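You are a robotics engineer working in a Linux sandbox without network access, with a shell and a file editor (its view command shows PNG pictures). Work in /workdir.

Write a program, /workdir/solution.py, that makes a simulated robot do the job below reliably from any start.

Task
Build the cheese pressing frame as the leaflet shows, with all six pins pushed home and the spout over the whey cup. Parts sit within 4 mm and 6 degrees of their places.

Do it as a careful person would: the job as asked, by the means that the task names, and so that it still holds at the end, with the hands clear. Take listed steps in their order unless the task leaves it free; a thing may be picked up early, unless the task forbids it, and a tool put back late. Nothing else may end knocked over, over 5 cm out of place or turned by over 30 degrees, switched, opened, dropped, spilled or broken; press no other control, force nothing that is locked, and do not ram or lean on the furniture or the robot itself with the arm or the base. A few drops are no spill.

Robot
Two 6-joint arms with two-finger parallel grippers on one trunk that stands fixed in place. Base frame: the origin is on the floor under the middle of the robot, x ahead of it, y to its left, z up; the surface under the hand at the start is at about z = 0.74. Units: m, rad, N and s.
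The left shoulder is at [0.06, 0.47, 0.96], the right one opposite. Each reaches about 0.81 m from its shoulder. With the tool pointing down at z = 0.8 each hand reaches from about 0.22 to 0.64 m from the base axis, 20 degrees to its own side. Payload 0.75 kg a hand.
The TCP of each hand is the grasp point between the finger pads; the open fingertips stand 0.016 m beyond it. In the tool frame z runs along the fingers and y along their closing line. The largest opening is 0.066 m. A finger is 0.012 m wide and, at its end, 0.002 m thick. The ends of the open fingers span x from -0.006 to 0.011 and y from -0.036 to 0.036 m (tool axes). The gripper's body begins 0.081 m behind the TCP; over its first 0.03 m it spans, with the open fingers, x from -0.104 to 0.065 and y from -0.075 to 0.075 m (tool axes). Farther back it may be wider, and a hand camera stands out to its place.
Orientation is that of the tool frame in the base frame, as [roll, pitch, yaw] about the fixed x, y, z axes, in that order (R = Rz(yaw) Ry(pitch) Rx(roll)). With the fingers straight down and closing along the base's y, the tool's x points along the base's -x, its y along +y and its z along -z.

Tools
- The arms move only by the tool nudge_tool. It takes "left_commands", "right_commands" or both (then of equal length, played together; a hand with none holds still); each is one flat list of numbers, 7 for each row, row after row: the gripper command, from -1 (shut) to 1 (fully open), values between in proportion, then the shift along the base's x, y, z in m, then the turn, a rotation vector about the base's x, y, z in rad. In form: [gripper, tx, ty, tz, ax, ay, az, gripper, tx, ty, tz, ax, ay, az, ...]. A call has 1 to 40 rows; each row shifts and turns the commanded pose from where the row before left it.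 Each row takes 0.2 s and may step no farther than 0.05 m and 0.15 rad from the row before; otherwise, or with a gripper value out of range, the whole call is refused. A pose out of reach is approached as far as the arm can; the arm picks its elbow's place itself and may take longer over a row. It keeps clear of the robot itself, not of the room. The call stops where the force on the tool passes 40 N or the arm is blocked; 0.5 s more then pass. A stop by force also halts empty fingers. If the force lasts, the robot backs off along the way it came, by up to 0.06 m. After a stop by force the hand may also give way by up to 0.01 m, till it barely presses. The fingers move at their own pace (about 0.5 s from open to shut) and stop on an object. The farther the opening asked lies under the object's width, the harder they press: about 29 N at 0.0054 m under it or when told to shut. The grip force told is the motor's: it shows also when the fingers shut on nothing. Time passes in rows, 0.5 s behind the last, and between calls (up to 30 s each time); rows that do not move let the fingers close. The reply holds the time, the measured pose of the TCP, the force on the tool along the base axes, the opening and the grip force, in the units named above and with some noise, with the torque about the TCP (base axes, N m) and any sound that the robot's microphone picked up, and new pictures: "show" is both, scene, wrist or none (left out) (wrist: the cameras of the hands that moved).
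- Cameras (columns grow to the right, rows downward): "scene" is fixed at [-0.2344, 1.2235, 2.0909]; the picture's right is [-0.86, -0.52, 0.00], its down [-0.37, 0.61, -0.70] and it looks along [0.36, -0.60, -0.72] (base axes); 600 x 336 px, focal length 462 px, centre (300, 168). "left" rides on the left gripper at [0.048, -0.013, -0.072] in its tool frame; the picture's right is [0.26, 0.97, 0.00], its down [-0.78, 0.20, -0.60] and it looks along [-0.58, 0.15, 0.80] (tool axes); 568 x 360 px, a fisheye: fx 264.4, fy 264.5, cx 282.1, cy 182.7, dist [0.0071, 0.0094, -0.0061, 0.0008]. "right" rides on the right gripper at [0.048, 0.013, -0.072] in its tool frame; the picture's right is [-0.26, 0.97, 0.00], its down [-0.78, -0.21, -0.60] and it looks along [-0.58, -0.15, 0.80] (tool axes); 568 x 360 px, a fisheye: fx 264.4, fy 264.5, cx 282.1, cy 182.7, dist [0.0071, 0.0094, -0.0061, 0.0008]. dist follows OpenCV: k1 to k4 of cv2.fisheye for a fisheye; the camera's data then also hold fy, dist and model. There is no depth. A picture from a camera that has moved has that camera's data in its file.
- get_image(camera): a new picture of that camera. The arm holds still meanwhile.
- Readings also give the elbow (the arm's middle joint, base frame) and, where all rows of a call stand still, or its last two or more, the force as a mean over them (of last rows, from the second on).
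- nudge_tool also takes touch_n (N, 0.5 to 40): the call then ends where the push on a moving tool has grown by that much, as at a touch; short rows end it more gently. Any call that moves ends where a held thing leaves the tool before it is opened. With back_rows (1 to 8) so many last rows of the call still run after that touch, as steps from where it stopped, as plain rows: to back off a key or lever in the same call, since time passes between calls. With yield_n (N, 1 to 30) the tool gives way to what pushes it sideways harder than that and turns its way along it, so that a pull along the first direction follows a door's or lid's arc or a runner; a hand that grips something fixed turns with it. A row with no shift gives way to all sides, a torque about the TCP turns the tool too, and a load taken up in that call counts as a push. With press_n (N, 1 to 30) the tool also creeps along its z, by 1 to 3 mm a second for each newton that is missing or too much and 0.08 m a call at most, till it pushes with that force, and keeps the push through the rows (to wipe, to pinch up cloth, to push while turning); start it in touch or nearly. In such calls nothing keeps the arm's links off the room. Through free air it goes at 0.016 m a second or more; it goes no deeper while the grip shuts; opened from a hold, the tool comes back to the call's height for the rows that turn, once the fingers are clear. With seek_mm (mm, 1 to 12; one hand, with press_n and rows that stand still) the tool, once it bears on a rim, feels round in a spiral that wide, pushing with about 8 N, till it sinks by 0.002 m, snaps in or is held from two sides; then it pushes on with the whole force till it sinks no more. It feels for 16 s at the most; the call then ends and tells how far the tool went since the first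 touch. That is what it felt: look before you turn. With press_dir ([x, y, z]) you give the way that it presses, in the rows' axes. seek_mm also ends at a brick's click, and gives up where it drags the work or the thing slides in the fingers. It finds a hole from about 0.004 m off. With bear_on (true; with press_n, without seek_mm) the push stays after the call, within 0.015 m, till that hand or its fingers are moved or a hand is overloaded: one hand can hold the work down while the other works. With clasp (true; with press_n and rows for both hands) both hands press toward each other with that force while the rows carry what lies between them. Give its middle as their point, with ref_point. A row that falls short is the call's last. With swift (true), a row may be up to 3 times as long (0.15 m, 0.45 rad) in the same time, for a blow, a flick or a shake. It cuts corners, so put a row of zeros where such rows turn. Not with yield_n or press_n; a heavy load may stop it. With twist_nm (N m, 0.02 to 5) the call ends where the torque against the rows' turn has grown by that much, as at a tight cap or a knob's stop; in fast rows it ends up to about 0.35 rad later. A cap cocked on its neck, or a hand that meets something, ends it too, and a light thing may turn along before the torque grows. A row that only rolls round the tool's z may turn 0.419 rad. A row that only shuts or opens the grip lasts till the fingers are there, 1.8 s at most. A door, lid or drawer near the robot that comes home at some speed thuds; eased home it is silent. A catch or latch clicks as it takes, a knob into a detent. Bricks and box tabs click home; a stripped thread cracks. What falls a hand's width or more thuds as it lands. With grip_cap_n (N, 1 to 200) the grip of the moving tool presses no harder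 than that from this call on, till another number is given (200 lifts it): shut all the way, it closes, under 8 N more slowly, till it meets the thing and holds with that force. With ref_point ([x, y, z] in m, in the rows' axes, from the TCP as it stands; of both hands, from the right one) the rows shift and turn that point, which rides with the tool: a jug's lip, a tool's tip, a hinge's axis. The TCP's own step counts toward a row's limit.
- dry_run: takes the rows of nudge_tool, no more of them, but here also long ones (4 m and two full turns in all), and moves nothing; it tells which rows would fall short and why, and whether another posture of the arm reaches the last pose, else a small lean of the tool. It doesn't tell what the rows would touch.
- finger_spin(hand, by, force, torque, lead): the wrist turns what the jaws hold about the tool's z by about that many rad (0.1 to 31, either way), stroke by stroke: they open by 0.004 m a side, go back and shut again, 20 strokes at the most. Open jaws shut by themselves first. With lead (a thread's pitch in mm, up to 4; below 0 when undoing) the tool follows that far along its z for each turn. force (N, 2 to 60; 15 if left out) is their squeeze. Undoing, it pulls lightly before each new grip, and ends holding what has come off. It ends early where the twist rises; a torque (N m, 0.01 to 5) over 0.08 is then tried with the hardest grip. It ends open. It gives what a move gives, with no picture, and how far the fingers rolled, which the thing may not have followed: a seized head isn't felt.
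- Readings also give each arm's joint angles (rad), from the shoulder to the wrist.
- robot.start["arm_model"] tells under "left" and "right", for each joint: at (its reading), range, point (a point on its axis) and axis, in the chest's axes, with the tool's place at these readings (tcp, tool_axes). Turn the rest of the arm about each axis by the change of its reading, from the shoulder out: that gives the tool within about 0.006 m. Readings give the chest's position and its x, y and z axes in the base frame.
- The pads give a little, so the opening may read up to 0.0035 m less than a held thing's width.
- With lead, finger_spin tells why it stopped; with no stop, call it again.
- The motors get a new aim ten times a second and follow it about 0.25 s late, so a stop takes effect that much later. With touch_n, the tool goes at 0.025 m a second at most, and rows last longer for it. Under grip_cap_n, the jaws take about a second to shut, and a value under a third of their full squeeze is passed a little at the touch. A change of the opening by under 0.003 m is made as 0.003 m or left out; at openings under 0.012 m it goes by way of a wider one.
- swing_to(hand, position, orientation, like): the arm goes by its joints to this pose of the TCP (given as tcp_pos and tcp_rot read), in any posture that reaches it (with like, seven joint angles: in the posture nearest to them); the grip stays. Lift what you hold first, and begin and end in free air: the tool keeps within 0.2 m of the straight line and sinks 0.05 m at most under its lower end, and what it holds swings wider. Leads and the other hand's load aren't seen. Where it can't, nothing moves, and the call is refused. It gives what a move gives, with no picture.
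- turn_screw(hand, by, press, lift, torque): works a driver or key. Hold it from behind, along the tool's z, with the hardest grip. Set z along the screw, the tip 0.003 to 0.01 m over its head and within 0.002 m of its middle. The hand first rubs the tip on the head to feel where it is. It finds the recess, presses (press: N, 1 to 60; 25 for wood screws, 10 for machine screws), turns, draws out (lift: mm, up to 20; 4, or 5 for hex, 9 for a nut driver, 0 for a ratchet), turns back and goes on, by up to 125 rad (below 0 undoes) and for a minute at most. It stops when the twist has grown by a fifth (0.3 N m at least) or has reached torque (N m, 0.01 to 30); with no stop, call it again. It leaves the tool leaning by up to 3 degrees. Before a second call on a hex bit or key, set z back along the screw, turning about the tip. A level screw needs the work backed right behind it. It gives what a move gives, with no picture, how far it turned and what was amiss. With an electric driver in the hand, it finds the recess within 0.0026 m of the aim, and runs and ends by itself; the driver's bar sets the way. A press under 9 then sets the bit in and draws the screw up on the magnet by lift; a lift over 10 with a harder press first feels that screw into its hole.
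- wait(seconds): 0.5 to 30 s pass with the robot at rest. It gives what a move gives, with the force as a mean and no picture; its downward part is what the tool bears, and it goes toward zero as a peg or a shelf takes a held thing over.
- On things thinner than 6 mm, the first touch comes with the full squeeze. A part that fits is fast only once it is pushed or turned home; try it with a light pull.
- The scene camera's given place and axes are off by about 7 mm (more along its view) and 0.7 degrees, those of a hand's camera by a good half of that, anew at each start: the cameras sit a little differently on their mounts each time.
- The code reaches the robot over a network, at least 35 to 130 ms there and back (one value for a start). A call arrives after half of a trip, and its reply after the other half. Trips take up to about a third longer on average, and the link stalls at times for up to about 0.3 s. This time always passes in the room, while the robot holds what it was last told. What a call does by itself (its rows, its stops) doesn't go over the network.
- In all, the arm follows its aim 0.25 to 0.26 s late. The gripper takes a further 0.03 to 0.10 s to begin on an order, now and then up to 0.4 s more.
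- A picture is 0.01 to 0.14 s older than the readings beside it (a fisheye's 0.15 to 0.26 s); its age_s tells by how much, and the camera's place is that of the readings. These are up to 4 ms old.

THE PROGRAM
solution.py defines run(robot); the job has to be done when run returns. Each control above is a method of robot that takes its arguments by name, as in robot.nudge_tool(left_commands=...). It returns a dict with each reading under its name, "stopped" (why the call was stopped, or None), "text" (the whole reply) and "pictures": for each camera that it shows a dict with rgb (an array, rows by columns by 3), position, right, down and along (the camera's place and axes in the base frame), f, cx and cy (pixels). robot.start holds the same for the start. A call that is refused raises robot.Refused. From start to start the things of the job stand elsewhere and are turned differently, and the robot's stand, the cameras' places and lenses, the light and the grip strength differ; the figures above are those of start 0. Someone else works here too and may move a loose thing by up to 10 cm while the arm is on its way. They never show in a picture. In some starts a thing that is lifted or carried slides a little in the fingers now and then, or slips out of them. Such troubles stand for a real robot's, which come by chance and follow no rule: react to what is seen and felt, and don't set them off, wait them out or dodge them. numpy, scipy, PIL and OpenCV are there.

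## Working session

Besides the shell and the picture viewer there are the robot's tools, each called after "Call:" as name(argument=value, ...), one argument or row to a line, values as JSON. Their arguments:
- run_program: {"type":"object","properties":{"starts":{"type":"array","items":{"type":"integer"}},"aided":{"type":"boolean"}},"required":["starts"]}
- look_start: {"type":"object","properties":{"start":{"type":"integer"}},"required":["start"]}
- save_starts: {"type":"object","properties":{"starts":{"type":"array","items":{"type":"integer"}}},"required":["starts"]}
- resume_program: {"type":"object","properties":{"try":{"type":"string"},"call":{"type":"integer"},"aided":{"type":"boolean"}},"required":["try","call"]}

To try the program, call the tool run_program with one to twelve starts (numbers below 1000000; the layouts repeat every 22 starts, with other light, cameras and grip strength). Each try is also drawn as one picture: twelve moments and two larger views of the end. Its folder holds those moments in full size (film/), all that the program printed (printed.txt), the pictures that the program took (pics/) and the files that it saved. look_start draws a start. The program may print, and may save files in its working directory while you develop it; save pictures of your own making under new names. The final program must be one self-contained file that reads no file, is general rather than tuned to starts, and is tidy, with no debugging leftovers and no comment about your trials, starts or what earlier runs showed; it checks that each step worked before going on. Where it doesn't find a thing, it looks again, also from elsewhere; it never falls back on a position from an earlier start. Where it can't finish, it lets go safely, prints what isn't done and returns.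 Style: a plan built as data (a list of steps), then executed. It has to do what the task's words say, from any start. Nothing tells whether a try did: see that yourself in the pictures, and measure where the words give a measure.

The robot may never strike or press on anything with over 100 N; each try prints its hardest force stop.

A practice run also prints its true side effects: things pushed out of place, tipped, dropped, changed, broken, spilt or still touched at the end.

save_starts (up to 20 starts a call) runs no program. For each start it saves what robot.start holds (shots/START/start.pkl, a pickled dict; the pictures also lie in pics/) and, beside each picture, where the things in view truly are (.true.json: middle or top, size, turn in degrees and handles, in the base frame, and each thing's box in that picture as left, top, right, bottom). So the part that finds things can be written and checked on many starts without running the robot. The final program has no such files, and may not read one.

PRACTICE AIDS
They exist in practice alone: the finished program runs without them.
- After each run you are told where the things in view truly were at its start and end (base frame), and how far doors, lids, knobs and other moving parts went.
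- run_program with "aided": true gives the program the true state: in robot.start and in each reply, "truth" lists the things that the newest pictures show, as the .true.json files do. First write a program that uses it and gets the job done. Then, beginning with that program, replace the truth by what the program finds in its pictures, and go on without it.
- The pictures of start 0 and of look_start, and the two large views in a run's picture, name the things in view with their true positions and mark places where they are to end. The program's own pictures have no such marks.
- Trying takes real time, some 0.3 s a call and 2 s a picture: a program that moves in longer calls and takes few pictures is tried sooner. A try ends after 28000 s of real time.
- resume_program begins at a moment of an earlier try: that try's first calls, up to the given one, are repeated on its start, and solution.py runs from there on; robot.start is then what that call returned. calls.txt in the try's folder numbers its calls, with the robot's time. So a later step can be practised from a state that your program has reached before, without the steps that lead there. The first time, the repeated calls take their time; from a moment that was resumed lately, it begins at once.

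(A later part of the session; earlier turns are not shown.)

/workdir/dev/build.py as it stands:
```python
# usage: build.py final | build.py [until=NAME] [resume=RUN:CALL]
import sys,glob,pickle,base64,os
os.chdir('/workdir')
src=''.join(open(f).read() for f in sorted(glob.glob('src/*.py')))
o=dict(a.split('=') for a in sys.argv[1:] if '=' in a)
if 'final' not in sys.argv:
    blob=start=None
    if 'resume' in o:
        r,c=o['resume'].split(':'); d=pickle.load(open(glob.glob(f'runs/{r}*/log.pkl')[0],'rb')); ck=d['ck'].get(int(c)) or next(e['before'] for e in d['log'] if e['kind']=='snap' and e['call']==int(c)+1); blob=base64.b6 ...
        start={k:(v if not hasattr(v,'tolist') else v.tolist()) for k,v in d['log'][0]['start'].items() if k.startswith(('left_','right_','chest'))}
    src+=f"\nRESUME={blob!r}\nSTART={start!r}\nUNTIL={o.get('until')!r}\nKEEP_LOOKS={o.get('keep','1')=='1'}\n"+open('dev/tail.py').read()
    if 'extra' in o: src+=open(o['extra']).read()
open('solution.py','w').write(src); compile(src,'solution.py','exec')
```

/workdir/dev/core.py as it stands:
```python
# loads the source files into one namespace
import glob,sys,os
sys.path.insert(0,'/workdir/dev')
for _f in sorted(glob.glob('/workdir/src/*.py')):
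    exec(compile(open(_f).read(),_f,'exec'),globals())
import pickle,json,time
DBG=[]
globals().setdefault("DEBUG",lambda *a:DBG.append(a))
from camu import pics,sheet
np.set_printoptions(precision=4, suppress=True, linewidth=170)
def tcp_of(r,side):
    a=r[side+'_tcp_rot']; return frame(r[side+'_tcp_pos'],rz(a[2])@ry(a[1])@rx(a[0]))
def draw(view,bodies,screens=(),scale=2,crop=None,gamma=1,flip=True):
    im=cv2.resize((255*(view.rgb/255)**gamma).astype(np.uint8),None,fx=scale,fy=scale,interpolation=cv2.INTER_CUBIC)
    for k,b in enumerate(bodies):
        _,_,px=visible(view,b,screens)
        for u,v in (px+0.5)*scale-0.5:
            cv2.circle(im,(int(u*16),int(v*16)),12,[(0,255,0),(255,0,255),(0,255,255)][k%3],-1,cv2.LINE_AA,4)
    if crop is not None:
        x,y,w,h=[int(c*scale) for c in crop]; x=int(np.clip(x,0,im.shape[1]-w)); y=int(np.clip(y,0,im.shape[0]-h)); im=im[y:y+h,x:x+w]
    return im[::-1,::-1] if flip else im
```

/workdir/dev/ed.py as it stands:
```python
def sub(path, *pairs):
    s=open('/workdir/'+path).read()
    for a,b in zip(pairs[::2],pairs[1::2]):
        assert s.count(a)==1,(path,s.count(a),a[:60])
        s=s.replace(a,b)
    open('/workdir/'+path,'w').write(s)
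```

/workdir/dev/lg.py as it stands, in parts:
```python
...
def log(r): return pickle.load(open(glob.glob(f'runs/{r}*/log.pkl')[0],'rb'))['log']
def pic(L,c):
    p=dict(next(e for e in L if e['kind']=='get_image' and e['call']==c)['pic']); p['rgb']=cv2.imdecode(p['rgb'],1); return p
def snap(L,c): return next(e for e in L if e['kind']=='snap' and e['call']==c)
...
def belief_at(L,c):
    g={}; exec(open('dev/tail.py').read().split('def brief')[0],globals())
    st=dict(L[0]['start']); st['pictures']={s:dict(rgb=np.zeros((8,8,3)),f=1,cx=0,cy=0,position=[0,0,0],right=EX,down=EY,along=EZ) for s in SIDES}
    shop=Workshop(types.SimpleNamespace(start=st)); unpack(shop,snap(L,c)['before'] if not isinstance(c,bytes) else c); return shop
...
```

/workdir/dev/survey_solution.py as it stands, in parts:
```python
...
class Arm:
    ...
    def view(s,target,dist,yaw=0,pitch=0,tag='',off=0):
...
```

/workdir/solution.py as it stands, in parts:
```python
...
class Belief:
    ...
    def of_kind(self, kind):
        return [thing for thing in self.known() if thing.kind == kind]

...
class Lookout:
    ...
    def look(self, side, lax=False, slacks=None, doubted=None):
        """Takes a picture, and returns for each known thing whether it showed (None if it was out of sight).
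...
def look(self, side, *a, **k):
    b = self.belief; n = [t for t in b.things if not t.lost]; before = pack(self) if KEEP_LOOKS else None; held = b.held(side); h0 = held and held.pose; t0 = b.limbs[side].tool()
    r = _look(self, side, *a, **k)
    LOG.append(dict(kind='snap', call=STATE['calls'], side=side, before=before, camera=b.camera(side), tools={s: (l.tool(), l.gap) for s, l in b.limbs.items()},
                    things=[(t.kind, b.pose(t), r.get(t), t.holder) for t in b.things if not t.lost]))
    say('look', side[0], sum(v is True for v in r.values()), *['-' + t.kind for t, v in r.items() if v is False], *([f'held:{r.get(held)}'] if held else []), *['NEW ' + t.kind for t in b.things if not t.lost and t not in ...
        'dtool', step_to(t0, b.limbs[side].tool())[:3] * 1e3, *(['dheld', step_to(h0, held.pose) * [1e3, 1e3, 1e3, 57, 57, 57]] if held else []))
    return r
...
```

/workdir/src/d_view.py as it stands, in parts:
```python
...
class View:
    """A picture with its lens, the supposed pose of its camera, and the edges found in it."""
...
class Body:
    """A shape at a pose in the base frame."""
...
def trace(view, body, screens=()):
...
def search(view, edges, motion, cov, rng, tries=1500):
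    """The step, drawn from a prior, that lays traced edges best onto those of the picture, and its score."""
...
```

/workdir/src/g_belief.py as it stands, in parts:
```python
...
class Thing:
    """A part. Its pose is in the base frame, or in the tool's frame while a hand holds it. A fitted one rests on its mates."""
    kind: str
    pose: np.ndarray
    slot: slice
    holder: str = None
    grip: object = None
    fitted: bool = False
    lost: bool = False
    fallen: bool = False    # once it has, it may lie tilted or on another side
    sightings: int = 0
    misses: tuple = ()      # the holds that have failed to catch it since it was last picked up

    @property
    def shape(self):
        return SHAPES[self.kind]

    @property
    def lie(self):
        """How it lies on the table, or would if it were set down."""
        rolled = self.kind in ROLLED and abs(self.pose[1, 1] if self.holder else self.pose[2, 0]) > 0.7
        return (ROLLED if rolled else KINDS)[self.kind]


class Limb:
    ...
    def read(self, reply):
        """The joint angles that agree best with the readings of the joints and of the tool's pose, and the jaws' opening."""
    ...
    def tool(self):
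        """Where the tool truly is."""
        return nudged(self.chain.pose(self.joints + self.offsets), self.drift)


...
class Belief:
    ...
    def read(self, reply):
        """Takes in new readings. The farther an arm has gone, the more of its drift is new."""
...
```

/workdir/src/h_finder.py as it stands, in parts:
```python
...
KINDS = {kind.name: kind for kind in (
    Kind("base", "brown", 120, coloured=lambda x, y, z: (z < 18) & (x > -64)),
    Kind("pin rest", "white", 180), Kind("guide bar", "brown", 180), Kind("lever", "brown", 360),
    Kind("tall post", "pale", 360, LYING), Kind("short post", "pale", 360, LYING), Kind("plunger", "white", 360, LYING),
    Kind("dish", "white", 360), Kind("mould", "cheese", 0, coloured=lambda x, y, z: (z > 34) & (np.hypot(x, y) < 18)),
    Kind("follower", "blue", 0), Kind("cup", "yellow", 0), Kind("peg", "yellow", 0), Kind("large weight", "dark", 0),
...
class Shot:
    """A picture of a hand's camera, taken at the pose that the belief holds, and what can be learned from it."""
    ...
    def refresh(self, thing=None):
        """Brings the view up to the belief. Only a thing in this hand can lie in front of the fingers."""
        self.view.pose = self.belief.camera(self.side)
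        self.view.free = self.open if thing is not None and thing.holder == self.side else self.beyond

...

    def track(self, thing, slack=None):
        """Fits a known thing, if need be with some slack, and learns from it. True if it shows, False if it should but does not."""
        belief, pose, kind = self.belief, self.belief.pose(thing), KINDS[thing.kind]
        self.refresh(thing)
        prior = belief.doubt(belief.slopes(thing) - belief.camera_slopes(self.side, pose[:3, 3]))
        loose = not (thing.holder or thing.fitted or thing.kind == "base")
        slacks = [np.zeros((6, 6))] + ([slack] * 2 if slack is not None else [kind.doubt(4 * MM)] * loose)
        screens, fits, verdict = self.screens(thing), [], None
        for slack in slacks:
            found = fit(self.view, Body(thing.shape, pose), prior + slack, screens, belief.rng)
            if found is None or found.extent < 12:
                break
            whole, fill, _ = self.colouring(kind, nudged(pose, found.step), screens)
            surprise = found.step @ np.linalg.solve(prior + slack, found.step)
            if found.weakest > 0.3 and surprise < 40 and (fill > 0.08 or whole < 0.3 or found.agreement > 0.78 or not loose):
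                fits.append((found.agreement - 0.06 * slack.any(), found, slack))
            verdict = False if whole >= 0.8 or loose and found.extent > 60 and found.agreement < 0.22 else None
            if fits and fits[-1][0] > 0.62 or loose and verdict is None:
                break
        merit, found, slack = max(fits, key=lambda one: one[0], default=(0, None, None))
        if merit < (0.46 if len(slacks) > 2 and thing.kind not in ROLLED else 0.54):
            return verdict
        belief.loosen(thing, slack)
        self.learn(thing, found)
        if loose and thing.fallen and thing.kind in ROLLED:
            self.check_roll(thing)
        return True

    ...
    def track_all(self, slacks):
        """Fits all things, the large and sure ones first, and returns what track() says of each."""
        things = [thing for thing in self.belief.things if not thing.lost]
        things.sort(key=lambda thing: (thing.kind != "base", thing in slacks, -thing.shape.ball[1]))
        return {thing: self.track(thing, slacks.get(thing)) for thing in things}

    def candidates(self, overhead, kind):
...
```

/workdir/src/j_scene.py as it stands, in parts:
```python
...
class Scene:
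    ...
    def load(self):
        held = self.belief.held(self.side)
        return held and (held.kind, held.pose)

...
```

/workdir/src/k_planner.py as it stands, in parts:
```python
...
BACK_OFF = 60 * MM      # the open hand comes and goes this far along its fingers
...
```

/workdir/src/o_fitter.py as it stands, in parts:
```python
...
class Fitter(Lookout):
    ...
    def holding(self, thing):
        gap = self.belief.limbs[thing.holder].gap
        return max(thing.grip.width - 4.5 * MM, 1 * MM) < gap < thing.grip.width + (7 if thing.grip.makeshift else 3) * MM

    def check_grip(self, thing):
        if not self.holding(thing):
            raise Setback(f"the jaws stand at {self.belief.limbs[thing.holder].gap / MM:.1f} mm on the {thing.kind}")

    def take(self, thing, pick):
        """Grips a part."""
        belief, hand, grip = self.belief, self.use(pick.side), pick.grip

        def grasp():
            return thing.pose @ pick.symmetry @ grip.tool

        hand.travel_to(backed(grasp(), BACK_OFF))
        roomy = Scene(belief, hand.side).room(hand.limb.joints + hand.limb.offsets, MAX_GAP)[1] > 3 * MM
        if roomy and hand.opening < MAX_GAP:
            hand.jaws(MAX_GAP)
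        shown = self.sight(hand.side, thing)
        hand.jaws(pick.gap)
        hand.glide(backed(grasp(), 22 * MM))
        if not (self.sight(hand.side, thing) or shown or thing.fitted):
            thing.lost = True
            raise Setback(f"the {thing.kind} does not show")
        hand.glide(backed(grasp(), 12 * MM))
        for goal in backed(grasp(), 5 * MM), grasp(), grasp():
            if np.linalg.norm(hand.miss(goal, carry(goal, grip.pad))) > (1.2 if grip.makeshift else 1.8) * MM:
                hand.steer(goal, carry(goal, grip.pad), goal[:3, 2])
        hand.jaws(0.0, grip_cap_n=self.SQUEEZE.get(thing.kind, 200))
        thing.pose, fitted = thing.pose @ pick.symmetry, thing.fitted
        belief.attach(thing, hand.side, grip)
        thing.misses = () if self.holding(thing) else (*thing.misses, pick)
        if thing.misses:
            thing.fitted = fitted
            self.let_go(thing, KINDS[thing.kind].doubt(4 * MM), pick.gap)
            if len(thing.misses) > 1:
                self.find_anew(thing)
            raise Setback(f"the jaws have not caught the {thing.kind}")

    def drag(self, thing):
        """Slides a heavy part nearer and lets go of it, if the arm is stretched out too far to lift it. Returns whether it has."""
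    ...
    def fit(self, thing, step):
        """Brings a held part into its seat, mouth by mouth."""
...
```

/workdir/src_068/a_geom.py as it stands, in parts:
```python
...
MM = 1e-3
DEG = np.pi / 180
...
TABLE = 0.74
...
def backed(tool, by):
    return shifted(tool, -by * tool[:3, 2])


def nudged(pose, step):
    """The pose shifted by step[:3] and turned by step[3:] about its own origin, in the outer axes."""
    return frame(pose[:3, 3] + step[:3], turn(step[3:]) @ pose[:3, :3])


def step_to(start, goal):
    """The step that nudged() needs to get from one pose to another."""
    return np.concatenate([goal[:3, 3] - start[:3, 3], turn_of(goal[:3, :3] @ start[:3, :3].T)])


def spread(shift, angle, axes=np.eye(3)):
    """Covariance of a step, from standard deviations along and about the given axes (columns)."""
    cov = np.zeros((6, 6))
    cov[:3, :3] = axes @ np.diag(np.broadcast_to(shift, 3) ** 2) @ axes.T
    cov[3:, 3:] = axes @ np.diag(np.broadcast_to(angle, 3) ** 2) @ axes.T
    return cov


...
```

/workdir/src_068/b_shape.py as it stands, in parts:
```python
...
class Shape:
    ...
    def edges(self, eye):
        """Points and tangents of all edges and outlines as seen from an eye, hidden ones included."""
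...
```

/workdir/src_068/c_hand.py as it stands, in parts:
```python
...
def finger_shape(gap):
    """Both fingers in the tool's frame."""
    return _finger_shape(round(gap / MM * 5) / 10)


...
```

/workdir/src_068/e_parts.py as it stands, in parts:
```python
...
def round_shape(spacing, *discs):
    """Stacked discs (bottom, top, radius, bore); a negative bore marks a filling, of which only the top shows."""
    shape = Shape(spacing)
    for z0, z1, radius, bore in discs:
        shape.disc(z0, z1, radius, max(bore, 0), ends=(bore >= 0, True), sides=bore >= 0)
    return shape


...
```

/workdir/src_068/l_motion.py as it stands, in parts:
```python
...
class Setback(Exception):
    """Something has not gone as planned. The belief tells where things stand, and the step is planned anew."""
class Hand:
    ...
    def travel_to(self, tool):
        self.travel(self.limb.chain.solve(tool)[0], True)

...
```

```bash
cd /workdir; cat > /tmp/e3.py <<'E'
import sys; sys.path.insert(0,'/workdir/dev')
from ed import sub
sub('src/h_finder.py',
'''    def track(self, thing, slack=None):
        """Fits a known thing, if need be with some slack, and learns from it. True if it shows, False if it should but does not."""
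        belief, pose, kind = self.belief, self.belief.pose(thing), KINDS[thing.kind]
        self.refresh(thing)
''','''    def track(self, thing, slack=None, burnt=0):
        """Fits a known thing, if need be with some slack, and learns from it. True if it shows, False if it should but does not."""
        belief, pose, kind = self.belief, self.belief.pose(thing), KINDS[thing.kind]
        self.refresh(thing)
        self.view.free = self.view.free & (1 - burnt)
''',
'''        """Fits all things, the large and sure ones first, and returns what track() says of each."""
''','''        """Fits all things, the large and sure ones first, and returns what track() says of each. Glare excuses missing edges."""
''',
'''        return {thing: self.track(thing, slacks.get(thing)) for thing in things}
''','''        seen = {thing: self.track(thing, slacks.get(thing)) for thing in things}
        burnt = cv2.erode((self.view.smooth.min(2) > 243).astype(np.uint8), np.ones((5, 5)))
        if burnt.sum() > 3000:
            seen.update({thing: self.track(thing, slacks.get(thing), burnt) for thing in things if seen[thing] is False})
        return seen
''')
sub('src/o_fitter.py',
'''        hand.travel_to(backed(grasp(), BACK_OFF))
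        roomy''','''        thing.misses += (pick,)
        hand.travel_to(backed(grasp(), BACK_OFF))
        roomy''',
'''        thing.misses = () if self.holding(thing) else (*thing.misses, pick)
        if thing.misses:
''','''        if not self.holding(thing):
''',
'''            raise Setback(f"the jaws have not caught the {thing.kind}")
''','''            raise Setback(f"the jaws have not caught the {thing.kind}")
        thing.misses = ()
''')
sub('src/g_belief.py','# the holds that have failed to catch it since it was last picked up','# the holds that have been tried in vain since it was last picked up')
E
python /tmp/e3.py; awk 'length>140' src/*.py; cat > /tmp/t1.py <<'E'
import sys; sys.path.insert(0,'/workdir/dev')
from lg import *
L=log('079_start61')
for c in (638,647,651,655,659,666):
    shop=belief_at(L,c); b=shop.belief
    t=next(t for t in b.things if t.kind=='plunger'); p0=t.pose.copy(); t0=b.limbs['left'].tool()
    sh=Shot(b,'left',pic(L,c)); r=sh.track_all({})
    print(c,r[t],np.round(step_to(p0,t.pose)*[1e3,1e3,1e3,57,57,57],1),np.round(step_to(t0,b.limbs['left'].tool())[:3]*1e3,1))
E
cd dev; python /tmp/t1.py; cd ..; python dev/lg.py 079_start61 246 254 275 351 354 611 s=2 f=cup:0,0,10 w=280,200
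```

```text
638 True [ 0.6 -0.3  0.5  0.2  0.2 -0.2] [-0.4  0.3 -0.3]
647 True [ 0.2 -0.2  0.   0.1 -0.1 -0.3] [-0.1  0.3 -0.4]
651 True [ 0.3 -0.6  0.   0.1 -0.1 -0.2] [-0.1  0.8 -0.4]
655 True [-0.  -0.3  0.   0.1 -0.   0. ] [ 0.   0.3 -0.2]
659 True [-0.  -0.4 -0.   0.1 -0.1 -0.1] [ 0.1  0.5 -0. ]
666 True [ 0.4  0.1  0.   0.1 -0.1 -0.5] [-0.3 -0.  -0.5]
```

View /workdir/v/a.png

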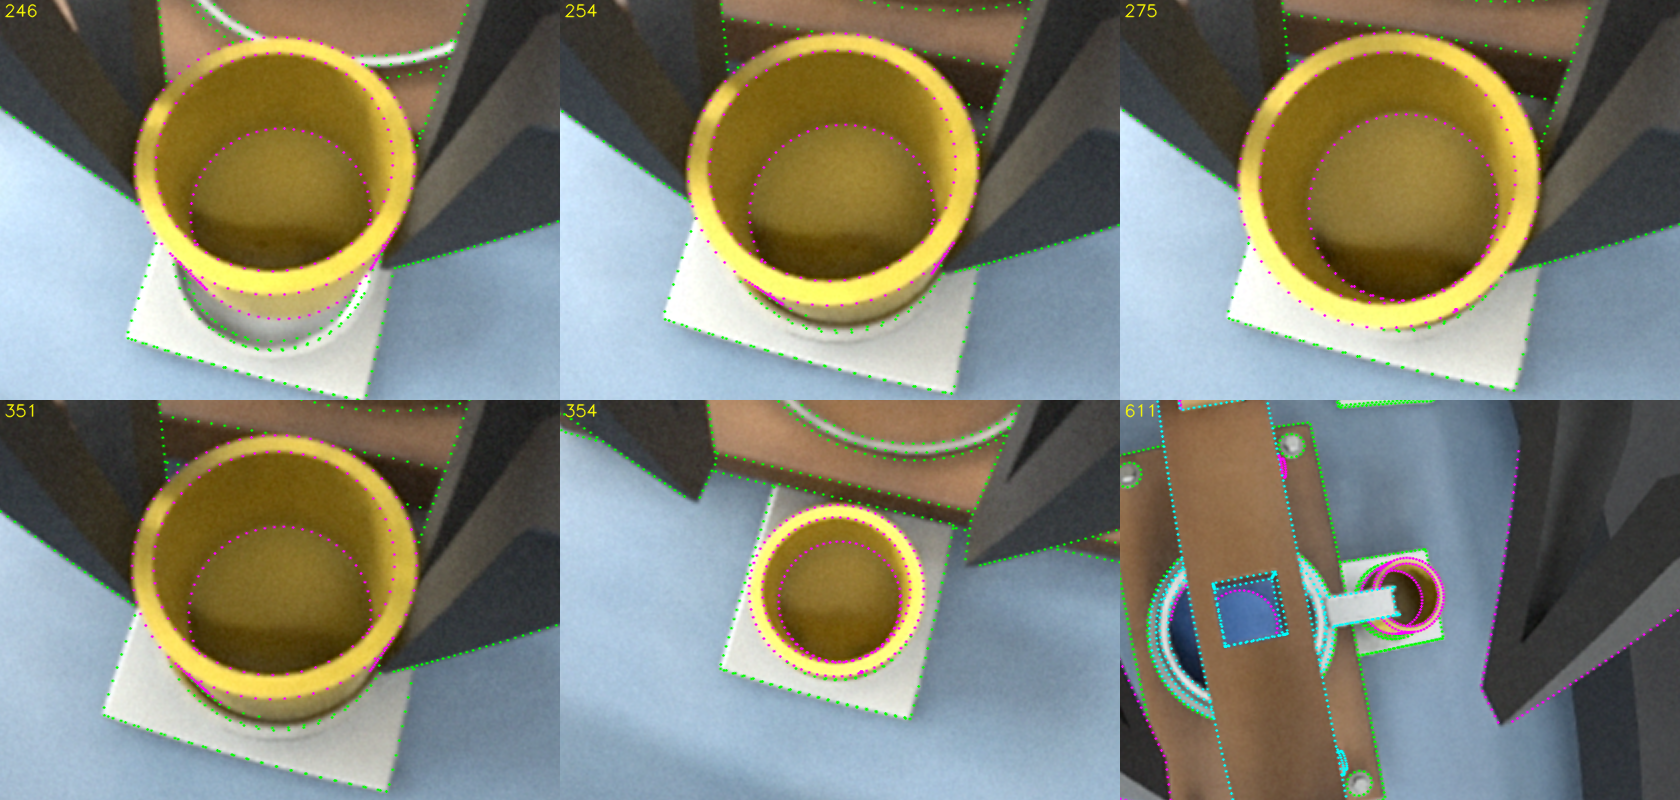

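```bash
cd /workdir; python3 - <<'E'
import re,glob,collections,numpy as np
H=collections.defaultdict(list); S=collections.defaultdict(list)
for r in sorted(glob.glob('runs/06[4-9]_*')+glob.glob('runs/07[0-9]_*')):
    try: L=open(r+'/trace.txt').read().split('\n')
    except: continue
    step=None
    for l in L:
        m=re.search(r'==== STEP (.*) call',l)
        if m: step=m.group(1); first=True
        if '==== RECHECK' in l: step=None
        if step in ('cup','dish','mould','follower','plunger','short post','tall post','guide bar','peg'):
            m=re.search(r'review .*h(\S+)\s*$',l)
            if m: H[step].append(float(m.group(1)))
            m=re.search(r'slide \S+ -> (\S+)m',l)
            if m and first: S[step].append(float(m.group(1))); first=False
for k,v in H.items(): print(k, 'mean %.1f'%np.mean(v), sorted(v)); 
for k in ('cup','dish','mould'): print(k,'first slide',sorted(S[k]))
E
grep -n '"cup"\|"base"' src/e_parts.py; sed -n '/^def base_shape/,/^$/p' src/e_parts.py; python3 - <<'E'
import json,glob
for f in sorted(glob.glob('/workdir/shots/1/*.true.json')+glob.glob('/workdir/shots/1/pics/*.true.json'))[:3]:
    d=json.load(open(f)); 
    for t in (d if isinstance(d,list) else d.get('things',d)):
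        s=json.dumps(t)
        if 'cup' in s or 'base' in s or 'peg' in s: print(s[:200])
E
grep -h -o "whey cup middle \[[^]]*\]" -r runs/*/*.txt 2>/dev/null | sort | uniq -c | head
```

```text
short post mean 0.2 [-4.6, -2.1, -0.7, -0.6, -0.5, -0.5, -0.3, -0.1, -0.0, 0.5, 0.5, 0.6, 0.7, 0.7, 0.8, 1.1, 1.4, 1.4, 1.7, 2.2, 2.6]
tall post mean 1.6 [-1.7, 0.7, 0.8, 1.0, 1.3, 1.4, 1.6, 1.8, 1.9, 1.9, 1.9, 1.9, 2.0, 2.1, 2.5, 2.5, 2.6, 2.7]
cup mean 2.4 [0.9, 2.1, 2.3, 2.3, 2.4, 2.4, 2.4, 2.4, 2.5, 2.5, 2.5, 2.5, 2.6, 2.6, 2.8, 2.9, 3.0]
dish mean 1.4 [1.0, 1.0, 1.1, 1.2, 1.3, 1.3, 1.3, 1.3, 1.4, 1.4, 1.5, 1.6, 1.7, 1.7, 1.8, 1.8, 2.0]
mould mean -0.8 [-1.2, -1.1, -1.1, -1.0, -0.8, -0.8, -0.8, -0.8, -0.8, -0.7, -0.7, -0.7, -0.6, -0.6, -0.5, -0.4, -0.4]
follower mean 0.7 [0.3, 0.3, 0.3, 0.4, 0.4, 0.5, 0.5, 0.6, 0.7, 0.8, 0.8, 0.8, 0.8, 1.0, 1.2, 1.4, 1.5]
guide bar mean 0.2 [-0.9, -0.6, -0.4, -0.3, -0.2, -0.1, 0.1, 0.1, 0.2, 0.4, 0.4, 0.5, 0.5, 0.5, 0.6, 0.7, 0.7, 1.0]
plunger mean 0.3 [-0.4, -0.3, -0.2, -0.1, 0.0, 0.1, 0.1, 0.5, 0.5, 0.6, 0.6, 0.6, 0.8, 0.9, 1.3]
peg mean 1.8 [0.2, 0.7, 0.8, 0.8, 0.9, 0.9, 1.0, 1.9, 2.1, 2.2, 2.3, 2.4, 2.7, 3.0, 3.0, 4.3]
cup first slide [-1.1, 0.2, 0.3, 0.7, 0.8, 0.8, 0.8, 1.1, 1.3, 1.4, 1.5, 1.5, 1.6, 1.7, 2.3, 2.4, 2.9, 3.0]
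dish first slide [0.4, 0.5, 0.7, 0.8, 0.8, 0.9, 0.9, 0.9, 1.0, 1.0, 1.1, 1.2, 1.2, 1.3, 1.3, 1.3, 1.5]
mould first slide [-1.8, -1.2, -1.1, -1.1, -1.1, -0.8, -0.7, -0.7, -0.7, -0.7, -0.7, -0.5, -0.5, -0.4, -0.0, 0.2, 1.0]
153:    "robot": robot_shape(), "leaflet": leaflet_shape(), "base": base_shape(), "pin rest": rack_shape(),
156:    "cup": round_shape(2, (0, 31.2, 21.7, 18.3), (0, 3, 18.3, -1)),
163:FIXED = ("base", "pin rest")
def base_shape():
    shape = Shape(3)
    shape.box(64.5, 119.5, 0, 20)
    for y in (85, -85):
        shape.prism((16.5, 16.5, 20, 0, y), (16.5, 16.5, 56, 0, y))
        shape.square(13.3, 13.3, 56, y=y)
        holes(shape, 16.5, 42, 4.5, y)
        for sign in (1, -1):
            shape.solid(1.6, 16.5, 20, 56, sign * 14.9, y)
            shape.solid(16.5, 1.6, 20, 56, 0, y + sign * 14.9)
            shape.circle((sign * 50, y / 85 * 105, 21), EZ, 7.8)
            shape.disc(20, 25.5, 5, x=sign * 50, y=y / 85 * 105, ends=(False, False), sides=False)
    shape.disc(20, 26, 54.1, 51.3, sides=False)
    shape.box(31.5, 30, 0, 3, x=-95.8)
    shape.disc(3, 9, 24.3, 22.4, x=-96.7, sides=False)
    return shape

{"name": "weight peg", "centre": [0.349, -0.424, 0.78], "size": [0.03, 0.03, 0.081], "yaw": -137.0, "tilt": 0, "foot_top_z": [0.74, 0.821]}
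{"name": "weight peg", "centre": [0.349, -0.424, 0.78], "size": [0.03, 0.03, 0.081], "yaw": -137.0, "tilt": 0, "foot_top_z": [0.74, 0.821], "box": [187, -34, 227, -3]}
{"name": "weight peg", "centre": [0.349, -0.424, 0.78], "size": [0.03, 0.03, 0.081], "yaw": -137.0, "tilt": 0, "foot_top_z": [0.74, 0.821], "box": [364, 92, 370, 110]}
```

```bash
cd /workdir; python3 - <<'E'
import json,glob
seen={}
for f in sorted(glob.glob('/workdir/**/*.true.json',recursive=True)):
    d=json.load(open(f))
    for t in (d if isinstance(d,list) else d.get('things',d)):
        if isinstance(t,dict) and t['name'] not in seen: seen[t['name']]=(f,t)
for k,(f,t) in seen.items(): print(k,t.get('size'),t.get('foot_top_z'))
E
grep -r -h -o -i "[a-z ]*cup[a-z ]* middle \[[^]]*\]" runs --include=*.txt --include=*.json | sort | uniq -c | sort -rn | head -5; ls runs/079_start59 | head -20
```

```text
tall post [0.026, 0.026, 0.195] [0.74, 0.766]
short post [0.026, 0.026, 0.155] [0.74, 0.766]
spouted dish [0.1, 0.136, 0.029] [0.74, 0.769]
baby cheese mould [0.076, 0.076, 0.06] [0.74, 0.8]
blue follower [0.067, 0.067, 0.03] [0.74, 0.77]
guide bar [0.22, 0.038, 0.018] [0.74, 0.758]
forked plunger [0.02, 0.02, 0.119] [0.74, 0.76]
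press lever [0.266, 0.032, 0.021] [0.74, 0.761]
weight peg [0.03, 0.03, 0.081] [0.74, 0.821]
knobbed pin [0.016, 0.062, 0.016] [0.739, 0.771]
large iron weight [0.054, 0.054, 0.016] [0.74, 0.756]
calls.txt
film
film.png
log.pkl
pics
printed.txt
solution.py
trace.txt
```

```bash
cd /workdir; for r in runs/06[5-8]_* runs/07[3-9]_*; do echo "$r $(stat -c '%y' $r/film.png | cut -c9-19) $(stat -c '%y' $r/log.pkl | cut -c9-19) $(grep -o 'calls [0-9]* pics [0-9]* real [0-9]* s, in calls [0-9]*' $r/printed.txt)"; done; cat > /tmp/t2.py <<'E'
import sys; sys.path.insert(0,'/workdir/dev')
from lg import *
import copy
for run,cs in (('079_start61',(232,235,321,324,317,354)),('079_start59',None)):
    L=log(run)
    if cs is None:
        T=[e for e in L if e['kind']=='snap' and 190<e['call']<222 and any(k=='cup' and r and not h for k,p,r,h in e['things'])]; cs=[e['call'] for e in T]
    for c in cs:
        s=snap(L,c); v=View(pic(L,c)); v.pose=s['camera']; p=next(p for k,p,r,h in s['things'] if k=='cup')
        H=[Body(finger_shape(g),t) for t,g in s['tools'].values()]
        out=[]
        for h,ro,ri,fl in ((31.2,21.7,18.3,3),(32,22,18.5,3),(32,22,18.5,4),(32,22,19,3),(32,21.7,18.3,3),(33,21.7,18.3,4)):
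            sh=round_shape(2,(0,h,ro,ri),(0,fl,ri,-1))
            f=fit(v,Body(sh,p),spread(np.array([2,2,4])*MM,0.5*DEG),H,np.random.default_rng(0))
            out.append('%5.1f/%.2f'%((nudged(p,f.step)[2,3]-TABLE)*1e3,f.agreement))
        print(run[-2:],c,'d%.0f'%(np.linalg.norm(v.pose[:3,3]-p[:3,3])*1e3),*out)
E
cd dev; python /tmp/t2.py
```

```text
runs/065_start62 01 00:00:00 29 19:10:17 calls 975 pics 218 real 1968 s, in calls 1816
runs/065_start63 01 00:00:00 29 19:13:54 calls 1140 pics 245 real 2185 s, in calls 1994
runs/066_start104 01 00:00:00 29 20:16:00 calls 1001 pics 224 real 1817 s, in calls 1679
runs/067_start111 01 00:00:00 29 20:50:09 calls 1004 pics 229 real 1922 s, in calls 1768
runs/067_start57 01 00:00:00 29 20:47:08 calls 921 pics 224 real 1742 s, in calls 1588
runs/067_start66 01 00:00:00 29 20:52:57 calls 1072 pics 240 real 2090 s, in calls 1893
runs/068_start49 01 00:00:00 29 21:06:30 calls 282 pics 63 real 577 s, in calls 499
runs/068_start51 01 00:00:00 29 21:36:22 calls 1075 pics 250 real 2368 s, in calls 2201
runs/068_start69 01 00:00:00 29 21:32:08 calls 1010 pics 238 real 2115 s, in calls 1975
runs/073_start52 01 00:00:00 29 23:42:14 calls 1093 pics 242 real 2106 s, in calls 1939
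runs/073_start53 01 00:00:00 29 23:47:31 calls 1145 pics 257 real 2426 s, in calls 2255
runs/074_start54 01 00:00:00 30 00:24:20 calls 924 pics 214 real 1964 s, in calls 1806
runs/074_start55 01 00:00:00 30 00:14:14 calls 721 pics 175 real 1358 s, in calls 1247
runs/075_start55 01 00:00:00 30 01:17:10 calls 499 pics 38 real 377 s, in calls 357
runs/076_start55 01 00:00:00 30 01:23:00 calls 387 pics 18 real 122 s, in calls 111
runs/077_start56 01 00:00:00 30 02:04:35 calls 1097 pics 249 real 2444 s, in calls 2191
runs/077_start58 01 00:00:00 30 02:05:25 calls 1147 pics 255 real 2494 s, in calls 2276
runs/078_start58 01 00:00:00 30 02:52:25 calls 1235 pics 49 real 537 s, in calls 508
runs/079_start59 01 00:00:00 30 04:07:24 calls 1172 pics 264 real 3435 s, in calls 3248
runs/079_start61 01 00:00:00 30 03:40:56 calls 699 pics 180 real 1846 s, in calls 1710
61 232 d162   2.4/0.85  -0.1/0.83  -0.2/0.85  -0.9/0.72   1.6/0.83   0.6/0.84
61 235 d130   0.9/0.80  -1.1/0.78  -1.1/0.82  -1.6/0.75   0.1/0.78  -0.9/0.79
61 321 d166   2.8/0.84   0.2/0.85   0.2/0.88   0.2/0.73   2.0/0.83   1.0/0.85
61 324 d130   2.0/0.82  -0.0/0.79  -0.0/0.83  -0.5/0.74   1.2/0.78   0.2/0.79
61 317 d158   3.0/0.84   0.5/0.83   0.5/0.86   0.3/0.72   2.2/0.82   1.2/0.82
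61 354 d163   5.0/0.85   2.5/0.83   2.5/0.85   1.5/0.77   4.2/0.83   3.2/0.84
59 194 d165   1.3/0.87  -1.2/0.84  -1.2/0.86  -2.6/0.89   0.5/0.85  -0.5/0.84
59 197 d130   0.7/0.82  -1.4/0.78  -1.4/0.81  -2.2/0.88  -0.1/0.80  -1.1/0.80
59 220 d163   5.1/0.86   3.1/0.83   2.6/0.86   1.1/0.91   4.3/0.84   3.2/0.83
```

```bash
cd /workdir; cat > /tmp/e4.py <<'E'
import sys; sys.path.insert(0,'/workdir/dev')
from ed import sub
sub('src/e_parts.py','round_shape(2, (0, 31.2, 21.7, 18.3), (0, 3, 18.3, -1))','round_shape(2, (0, 32, 22, 18.6), (0, 3.6, 18.6, -1))')
E
python /tmp/e4.py; grep -n '"cup"' src/*.py | cut -c1-190; awk 'length>140' src/*.py; python dev/build.py; python -c "import ast;ast.parse(open('solution.py').read())"; cat > /tmp/t3.py <<'E'
import sys; sys.path.insert(0,'/workdir/dev')
from lg import *
for run in ('079_start61','079_start59','077_start56'):
    L=log(run)
    S=[e for e in L if e['kind']=='snap' and e['call']<56]
    c=next(e['call'] for e in S if any(k=='cup' for k,*_ in e['things']))
    shop=belief_at(L,c); b=shop.belief; side=snap(L,c)['side']
    shop.robot.get_image=lambda camera:{'pictures':{camera:pic(L,c)}}
    shop.look(side); print(run,c,[np.round(t.pose[:3,3]*1e3,1) for t in b.of_kind('cup')],[np.round(p[:3,3]*1e3,1) for k,p,*_ in snap(L,c)['things'] if k=='cup'])
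E
cd dev; python /tmp/t3.py
```

```text
src/e_parts.py:156:    "cup": round_shape(2, (0, 32, 22, 18.6), (0, 3.6, 18.6, -1)),
src/h_finder.py:70:    Kind("follower", "blue", 0), Kind("cup", "yellow", 0), Kind("peg", "yellow", 0), Kind("large weight", "dark", 0),
src/i_grips.py:109:    "cup": (round_grips(20, 43.4, 10, 24), spins(2, 24)),
src/j_scene.py:126:            tipped = (poses @ held.pose)[:, 2, 2] < 0.6 if held and held.kind in ("cup", "dish", "mould") else False
src/m_plan.py:42:    seat_step("cup", Mouth("base", (-96.7, 0, 9), FOOT, 6)),
src/o_fitter.py:8:    SQUEEZE = {"cup": 14}
079_start61 13 [array([278. , 239.9, 740. ])] [array([278. , 240.2, 740. ])]
079_start59 5 [array([433. , 372.8, 740. ])] [array([433.3, 371.7, 740. ])]
077_start56 13 [array([241.1, 330.6, 740. ])] [array([241.5, 331.6, 740. ])]
```

Call:
run_program(
  starts=[71,77,80,83,72],
)

```text
start 71: the program ran to its end; ended at 2128 s after 1143 calls; force stops 0; side effects: none; picture: runs/080_start71/film.png
truly, at the start (base frame, m): tall post middle [0.629, 0.537, 0.753], turned 102.0 degrees; short post middle [0.546, 0.56, 0.753], turned 106.0 degrees; spouted dish middle [0.552, -0.023, 0.754], turned -25.0 degrees; baby cheese mould middle [0.62, -0.249, 0.77], turned 156.0 degrees; blue follower middle [0.423, 0.012, 0.755], turned -84.0 degrees; guide bar middle [0.424, 0.436, 0.749], turned -84.0 degrees; forked plunger middle [0.372, 0.623, 0.75], turned -91.0 degrees; press lever middle [0.511, 0.214, 0.751], turned -86.0 degrees; weight peg middle [0.238, -0.195, 0.78], turned -122.0 degrees; knobbed pin middle [0.265, 0.123, 0.748], turned 52.0 degrees; knobbed pin middle [0.409, -0.264, 0.748], turned -124.0 degrees; knobbed pin middle [0.316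, -0.311, 0.748], turned -45.0 degrees; knobbed pin middle [0.357, 0.108, 0.748], turned -176.0 degrees; knobbed pin middle [0.502, -0.263, 0.748], turned -162.0 degrees; knobbed pin middle [0.384, -0.087, 0.748], turned -130.0 degrees; large iron weight middle [0.424, -0.072, 0.748], turned -85.0 degrees
truly, at the end (base frame, m): tall post middle [0.43, 0.283, 0.859], turned 90.0 degrees; short post middle [0.43, 0.114, 0.838], turned 90.0 degrees; spouted dish middle [0.411, 0.2, 0.775], turned -90.0 degrees; baby cheese mould middle [0.43, 0.201, 0.794], turned 3.0 degrees; blue follower middle [0.43, 0.201, 0.821], turned -17.0 degrees; guide bar middle [0.43, 0.198, 0.885], turned 90.0 degrees; forked plunger middle [0.431, 0.197, 0.895], turned 91.0 degrees; press lever middle [0.431, 0.162, 0.937], turned -90.0 degrees; weight peg middle [0.431, 0.044, 0.968], turned 178.0 degrees; knobbed pin middle [0.421, 0.285, 0.783], turned -90.0 degrees; knobbed pin middle [0.427, 0.114, 0.902], turned -89.0 degrees; knobbed pin middle [0.428, 0.283, 0.903], turned -90.0 degrees; knobbed pin middle [0.429, 0.195, 0.939], turned -88.0 degrees; knobbed pin middle [0.428, 0.281, 0.942], turned -89.0 degrees; knobbed pin middle [0.422, 0.115, 0.782], turned -89.0 degrees; large iron weight middle [0.43, 0.045, 0.954], turned -109.0 degrees
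calls 1143 pics 262 real 3473 s, in calls 3268 s; shortpost@37 tallpost@68 rightsock@102 leftsocke@139 cup@174 dish@201 dish@224 mould@257 mould@279 follower@311 guidebar@340 rightbarp@433 leftbarpi@505 leftbarpi@526 plunger@579 lever@610 lever@632 lever@653 lever@675 pivotpin@717 pivotpin@740 pivotpin@757 plungerpi@822 plungerpi@845 peg@880 largeweig@912 largeweig@931 middlingw@970 smallweig@1015 recheck@1056

start 77: the program ran to its end; ended at 2235 s after 1133 calls; force stops 0; side effects: none; picture: runs/080_start77/film.png
truly, at the start (base frame, m): tall post middle [0.583, 0.374, 0.753], turned 78.0 degrees; short post middle [0.522, 0.37, 0.753], turned 90.0 degrees; spouted dish middle [0.561, -0.198, 0.754], turned 6.0 degrees; baby cheese mould middle [0.681, -0.28, 0.77], turned 107.0 degrees; blue follower middle [0.376, -0.14, 0.755], turned -164.0 degrees; guide bar middle [0.451, 0.372, 0.749], turned -88.0 degrees; forked plunger middle [0.315, 0.296, 0.75], turned -127.0 degrees; press lever middle [0.557, 0.125, 0.751], turned -67.0 degrees; weight peg middle [0.447, -0.447, 0.78], turned -175.0 degrees; knobbed pin middle [0.424, 0.178, 0.748], turned -96.0 degrees; knobbed pin middle [0.274, 0.023, 0.748], turned -134.0 degrees; knobbed pin middle [0.343, -0.018, 0.748], turned -149.0 degrees; knobbed pin middle [0.26, -0.405, 0.75], turned 32.0 degrees; knobbed pin middle [0.267, -0.343, 0.756], turned -104.0 degrees; knobbed pin middle [0.388, -0.362, 0.748], turned -123.0 degrees; large iron weight middle [0.497, -0.328, 0.748], turned -112.0 degrees
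truly, at the end (base frame, m): tall post middle [0.431, 0.133, 0.859], turned -90.0 degrees; short post middle [0.43, -0.036, 0.838], turned 90.0 degrees; spouted dish middle [0.412, 0.051, 0.775], turned -91.0 degrees; baby cheese mould middle [0.43, 0.05, 0.794], turned 132.0 degrees; blue follower middle [0.429, 0.052, 0.821], turned -120.0 degrees; guide bar middle [0.431, 0.047, 0.885], turned -90.0 degrees; forked plunger middle [0.431, 0.046, 0.895], turned 89.0 degrees; press lever middle [0.431, 0.012, 0.937], turned -90.0 degrees; weight peg middle [0.43, -0.107, 0.968], turned -172.0 degrees; knobbed pin middle [0.428, 0.13, 0.942], turned -90.0 degrees; knobbed pin middle [0.426, -0.037, 0.902], turned -91.0 degrees; knobbed pin middle [0.428, 0.133, 0.903], turned -90.0 degrees; knobbed pin middle [0.422, -0.036, 0.782], turned -91.0 degrees; knobbed pin middle [0.428, 0.045, 0.939], turned -64.0 degrees; knobbed pin middle [0.422, 0.134, 0.783], turned -88.0 degrees; large iron weight middle [0.43, -0.107, 0.954], turned 153.0 degrees
tall post: the left arm was stopped: stopped in row 11 (left hand): the held thing left the tool; the commanded pose is now the measured one
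cup: the cup does not go in
calls 1133 pics 254 real 3534 s, in calls 3357 s; shortpost@67 tallpost@104 tallpost@119 rightsock@158 leftsocke@214 cup@248 cup@280 cup@290 dish@319 mould@351 follower@379 guidebar@412 rightbarp@483 leftbarpi@563 plunger@615 lever@646 pivotpin@693 pivotpin@714 pivotpin@737 plungerpi@777 plungerpi@802 peg@837 largeweig@866 middlingw@908 smallweig@951 recheck@1010

start 80: the program ran to its end; ended at 1792 s after 952 calls; force stops 0; side effects: none; picture: runs/080_start80/film.png
truly, at the start (base frame, m): tall post middle [0.647, 0.479, 0.753], turned 97.0 degrees; short post middle [0.54, 0.476, 0.753], turned 111.0 degrees; spouted dish middle [0.514, -0.047, 0.754], turned 6.0 degrees; baby cheese mould middle [0.53, -0.276, 0.77], turned -94.0 degrees; blue follower middle [0.361, -0.017, 0.755], turned 95.0 degrees; guide bar middle [0.447, 0.411, 0.749], turned -85.0 degrees; forked plunger middle [0.308, 0.416, 0.75], turned -58.0 degrees; press lever middle [0.528, 0.206, 0.751], turned 92.0 degrees; weight peg middle [0.45, -0.292, 0.78], turned -61.0 degrees; knobbed pin middle [0.237, 0.134, 0.748], turned 16.0 degrees; knobbed pin middle [0.37, -0.207, 0.748], turned 143.0 degrees; knobbed pin middle [0.264, -0.314, 0.748], turned 104.0 degrees; knobbed pin middle [0.63, -0.167, 0.748], turned -150.0 degrees; knobbed pin middle [0.296, -0.099, 0.75], turned 68.0 degrees; knobbed pin middle [0.384, -0.293, 0.748], turned 119.0 degrees; large iron weight middle [0.627, -0.254, 0.748], turned -45.0 degrees
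truly, at the end (base frame, m): tall post middle [0.43, 0.235, 0.858], turned 91.0 degrees; short post middle [0.43, 0.065, 0.838], turned 90.0 degrees; spouted dish middle [0.413, 0.15, 0.775], turned -90.0 degrees; baby cheese mould middle [0.43, 0.15, 0.794], turned 161.0 degrees; blue follower middle [0.429, 0.151, 0.821], turned 55.0 degrees; guide bar middle [0.431, 0.151, 0.884], turned -90.0 degrees; forked plunger middle [0.431, 0.151, 0.895], turned 91.0 degrees; press lever middle [0.431, 0.118, 0.939], turned -90.0 degrees; weight peg middle [0.57, -0.11, 0.752], turned -60.0 degrees; knobbed pin middle [0.427, 0.065, 0.902], turned -92.0 degrees; knobbed pin middle [0.429, 0.151, 0.939], turned -95.0 degrees; knobbed pin middle [0.425, 0.236, 0.94], turned -89.0 degrees; large iron weight middle [0.627, -0.254, 0.748], turned -45.0 degrees; middling iron weight middle [0.338, -0.194, 0.748], turned -112.0 degrees; small iron weight middle [0.267, -0.384, 0.748], turned 57.0 degrees; whey cup middle [0.332, 0.15, 0.759], turned -1.0 degrees
tall post: the left arm cannot reach
plunger pin: the right arm was stopped: stopped in row 4 (right hand): the held thing left the tool; the commanded pose is now the measured one
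peg: the peg does not sit in the jaws as it should
peg: there is no way to bring the peg
peg there is no way to bring the peg
calls 952 pics 215 real 2850 s, in calls 2626 s; shortpost@46 tallpost@77 tallpost@84 tallpost@106 rightsock@141 leftsocke@191 cup@226 dish@253 dish@275 mould@319 mould@343 follower@377 guidebar@406 rightbarp@464 leftbarpi@521 leftbarpi@542 plunger@578 lever@609 lever@631 pivotpin@694 pivotpin@717 pivotpin@743 pivotpin@765 plungerpi@824 plungerpi@841 plungerpi@870 peg@905 peg@945 peg@952

start 83: the program ran to its end; ended at 2480 s after 1290 calls; force stops 0; side effects: none; picture: runs/080_start83/film.png
truly, at the start (base frame, m): tall post middle [0.545, 0.342, 0.753], turned 73.0 degrees; short post middle [0.456, 0.376, 0.753], turned 84.0 degrees; spouted dish middle [0.463, -0.198, 0.754], turned 3.0 degrees; baby cheese mould middle [0.454, -0.37, 0.77], turned -165.0 degrees; blue follower middle [0.342, -0.133, 0.755], turned -93.0 degrees; guide bar middle [0.366, 0.364, 0.749], turned -94.0 degrees; forked plunger middle [0.281, 0.439, 0.75], turned -72.0 degrees; press lever middle [0.525, 0.077, 0.751], turned -88.0 degrees; weight peg middle [0.296, -0.432, 0.78], turned 109.0 degrees; knobbed pin middle [0.414, 0.184, 0.758], turned 161.0 degrees; knobbed pin middle [0.247, 0.046, 0.752], turned -103.0 degrees; knobbed pin middle [0.322, -0.215, 0.748], turned -62.0 degrees; knobbed pin middle [0.563, -0.37, 0.755], turned 5.0 degrees; knobbed pin middle [0.322, -0.277, 0.748], turned 86.0 degrees; knobbed pin middle [0.224, -0.405, 0.748], turned 90.0 degrees; large iron weight middle [0.365, -0.23, 0.748], turned -90.0 degrees
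truly, at the end (base frame, m): tall post middle [0.38, 0.133, 0.859], turned 90.0 degrees; short post middle [0.38, -0.036, 0.838], turned 90.0 degrees; spouted dish middle [0.362, 0.051, 0.775], turned -92.0 degrees; baby cheese mould middle [0.38, 0.051, 0.794], turned 83.0 degrees; blue follower middle [0.38, 0.052, 0.821], turned 159.0 degrees; guide bar middle [0.381, 0.049, 0.885], turned 90.0 degrees; forked plunger middle [0.381, 0.049, 0.895], turned 90.0 degrees; press lever middle [0.382, 0.013, 0.937], turned -89.0 degrees; weight peg middle [0.383, -0.106, 0.967], turned 35.0 degrees; knobbed pin middle [0.371, 0.135, 0.783], turned -90.0 degrees; knobbed pin middle [0.378, -0.036, 0.902], turned -91.0 degrees; knobbed pin middle [0.378, 0.131, 0.942], turned -88.0 degrees; knobbed pin middle [0.372, -0.035, 0.782], turned -86.0 degrees; knobbed pin middle [0.378, 0.132, 0.903], turned -87.0 degrees; knobbed pin middle [0.379, 0.046, 0.939], turned -91.0 degrees; large iron weight middle [0.383, -0.105, 0.954], turned -120.0 degrees
plunger pin: the pin is not where it was
plunger pin: the pin is not where it was
plunger pin: the pin is not where it was
plunger pin: the pin is not where it was
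plunger pin: the pin is not where it was
plunger pin: the pin is not where it was
plunger pin: the pin is not where it was
plunger pin: the pin does not go in
calls 1290 pics 297 real 3929 s, in calls 3708 s; shortpost@54 tallpost@87 rightsock@120 leftsocke@158 cup@199 cup@220 dish@265 mould@299 follower@328 guidebar@367 rightbarp@468 leftbarpi@534 plunger@569 plunger@591 lever@625 pivotpin@673 pivotpin@696 pivotpin@718 pivotpin@738 plungerpi@784 plungerpi@808 plungerpi@812 plungerpi@824 plungerpi@833 plungerpi@838 plungerpi@845 plungerpi@853 plungerpi@872 plungerpi@980 plungerpi@989 peg@1022 largeweig@1053 middlingw@1097 smallweig@1141 recheck@1184

start 72: the program ran to its end; ended at 2300 s after 1270 calls; force stops 0; side effects: none; picture: runs/080_start72/film.png
truly, at the start (base frame, m): tall post middle [0.612, 0.458, 0.753], turned 96.0 degrees; short post middle [0.56, 0.432, 0.753], turned 90.0 degrees; spouted dish middle [0.585, -0.136, 0.754], turned 178.0 degrees; baby cheese mould middle [0.753, -0.251, 0.77], turned -74.0 degrees; blue follower middle [0.313, 0.054, 0.755], turned -151.0 degrees; guide bar middle [0.474, 0.366, 0.749], turned -108.0 degrees; forked plunger middle [0.364, 0.5, 0.75], turned -92.0 degrees; press lever middle [0.629, 0.113, 0.751], turned 92.0 degrees; weight peg middle [0.467, -0.164, 0.78], turned -22.0 degrees; knobbed pin middle [0.556, 0.164, 0.748], turned -178.0 degrees; knobbed pin middle [0.269, -0.262, 0.75], turned -105.0 degrees; knobbed pin middle [0.399, 0.154, 0.757], turned -69.0 degrees; knobbed pin middle [0.444, -0.297, 0.748], turned -161.0 degrees; knobbed pin middle [0.609, -0.318, 0.76], turned -88.0 degrees; knobbed pin middle [0.514, -0.386, 0.748], turned 90.0 degrees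; large iron weight middle [0.396, -0.425, 0.748], turned -131.0 degrees
truly, at the end (base frame, m): tall post middle [0.48, 0.182, 0.859], turned 90.0 degrees; short post middle [0.48, 0.014, 0.838], turned 89.0 degrees; spouted dish middle [0.463, 0.098, 0.775], turned -89.0 degrees; baby cheese mould middle [0.481, 0.098, 0.794], turned -72.0 degrees; blue follower middle [0.48, 0.099, 0.821], turned 176.0 degrees; guide bar middle [0.481, 0.097, 0.885], turned -90.0 degrees; forked plunger middle [0.481, 0.097, 0.895], turned 89.0 degrees; press lever middle [0.482, 0.063, 0.937], turned -90.0 degrees; weight peg middle [0.482, -0.056, 0.968], turned -108.0 degrees; knobbed pin middle [0.472, 0.014, 0.782], turned 91.0 degrees; knobbed pin middle [0.478, 0.182, 0.903], turned -89.0 degrees; knobbed pin middle [0.472, 0.185, 0.783], turned -92.0 degrees; knobbed pin middle [0.477, 0.014, 0.902], turned -91.0 degrees; knobbed pin middle [0.479, 0.096, 0.939], turned -92.0 degrees; large iron weight middle [0.482, -0.056, 0.954], turned 172.0 degrees; middling iron weight middle [0.482, -0.056, 0.97], turned -166.0 degrees
tall post: the pin is not where it was
left socket pin: the left arm was held up
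guide bar: the guide bar does not go in
plunger pin: the pin cannot be placed as it is held
middling weight: the right arm was stopped: stopped in row 7 (right hand): the held thing left the tool; the commanded pose is now the measured one
calls 1270 pics 285 real 3780 s, in calls 3588 s; shortpost@56 tallpost@88 tallpost@95 tallpost@120 rightsock@157 leftsocke@214 leftsocke@228 cup@260 dish@290 dish@315 mould@368 follower@399 guidebar@431 guidebar@494 guidebar@504 rightbarp@569 leftbarpi@624 leftbarpi@645 plunger@698 lever@730 lever@752 pivotpin@811 pivotpin@835 pivotpin@852 plungerpi@911 plungerpi@927 plungerpi@936 peg@988 largeweig@1024 middlingw@1076 middlingw@1089 smallweig@1134 recheck@1173
```

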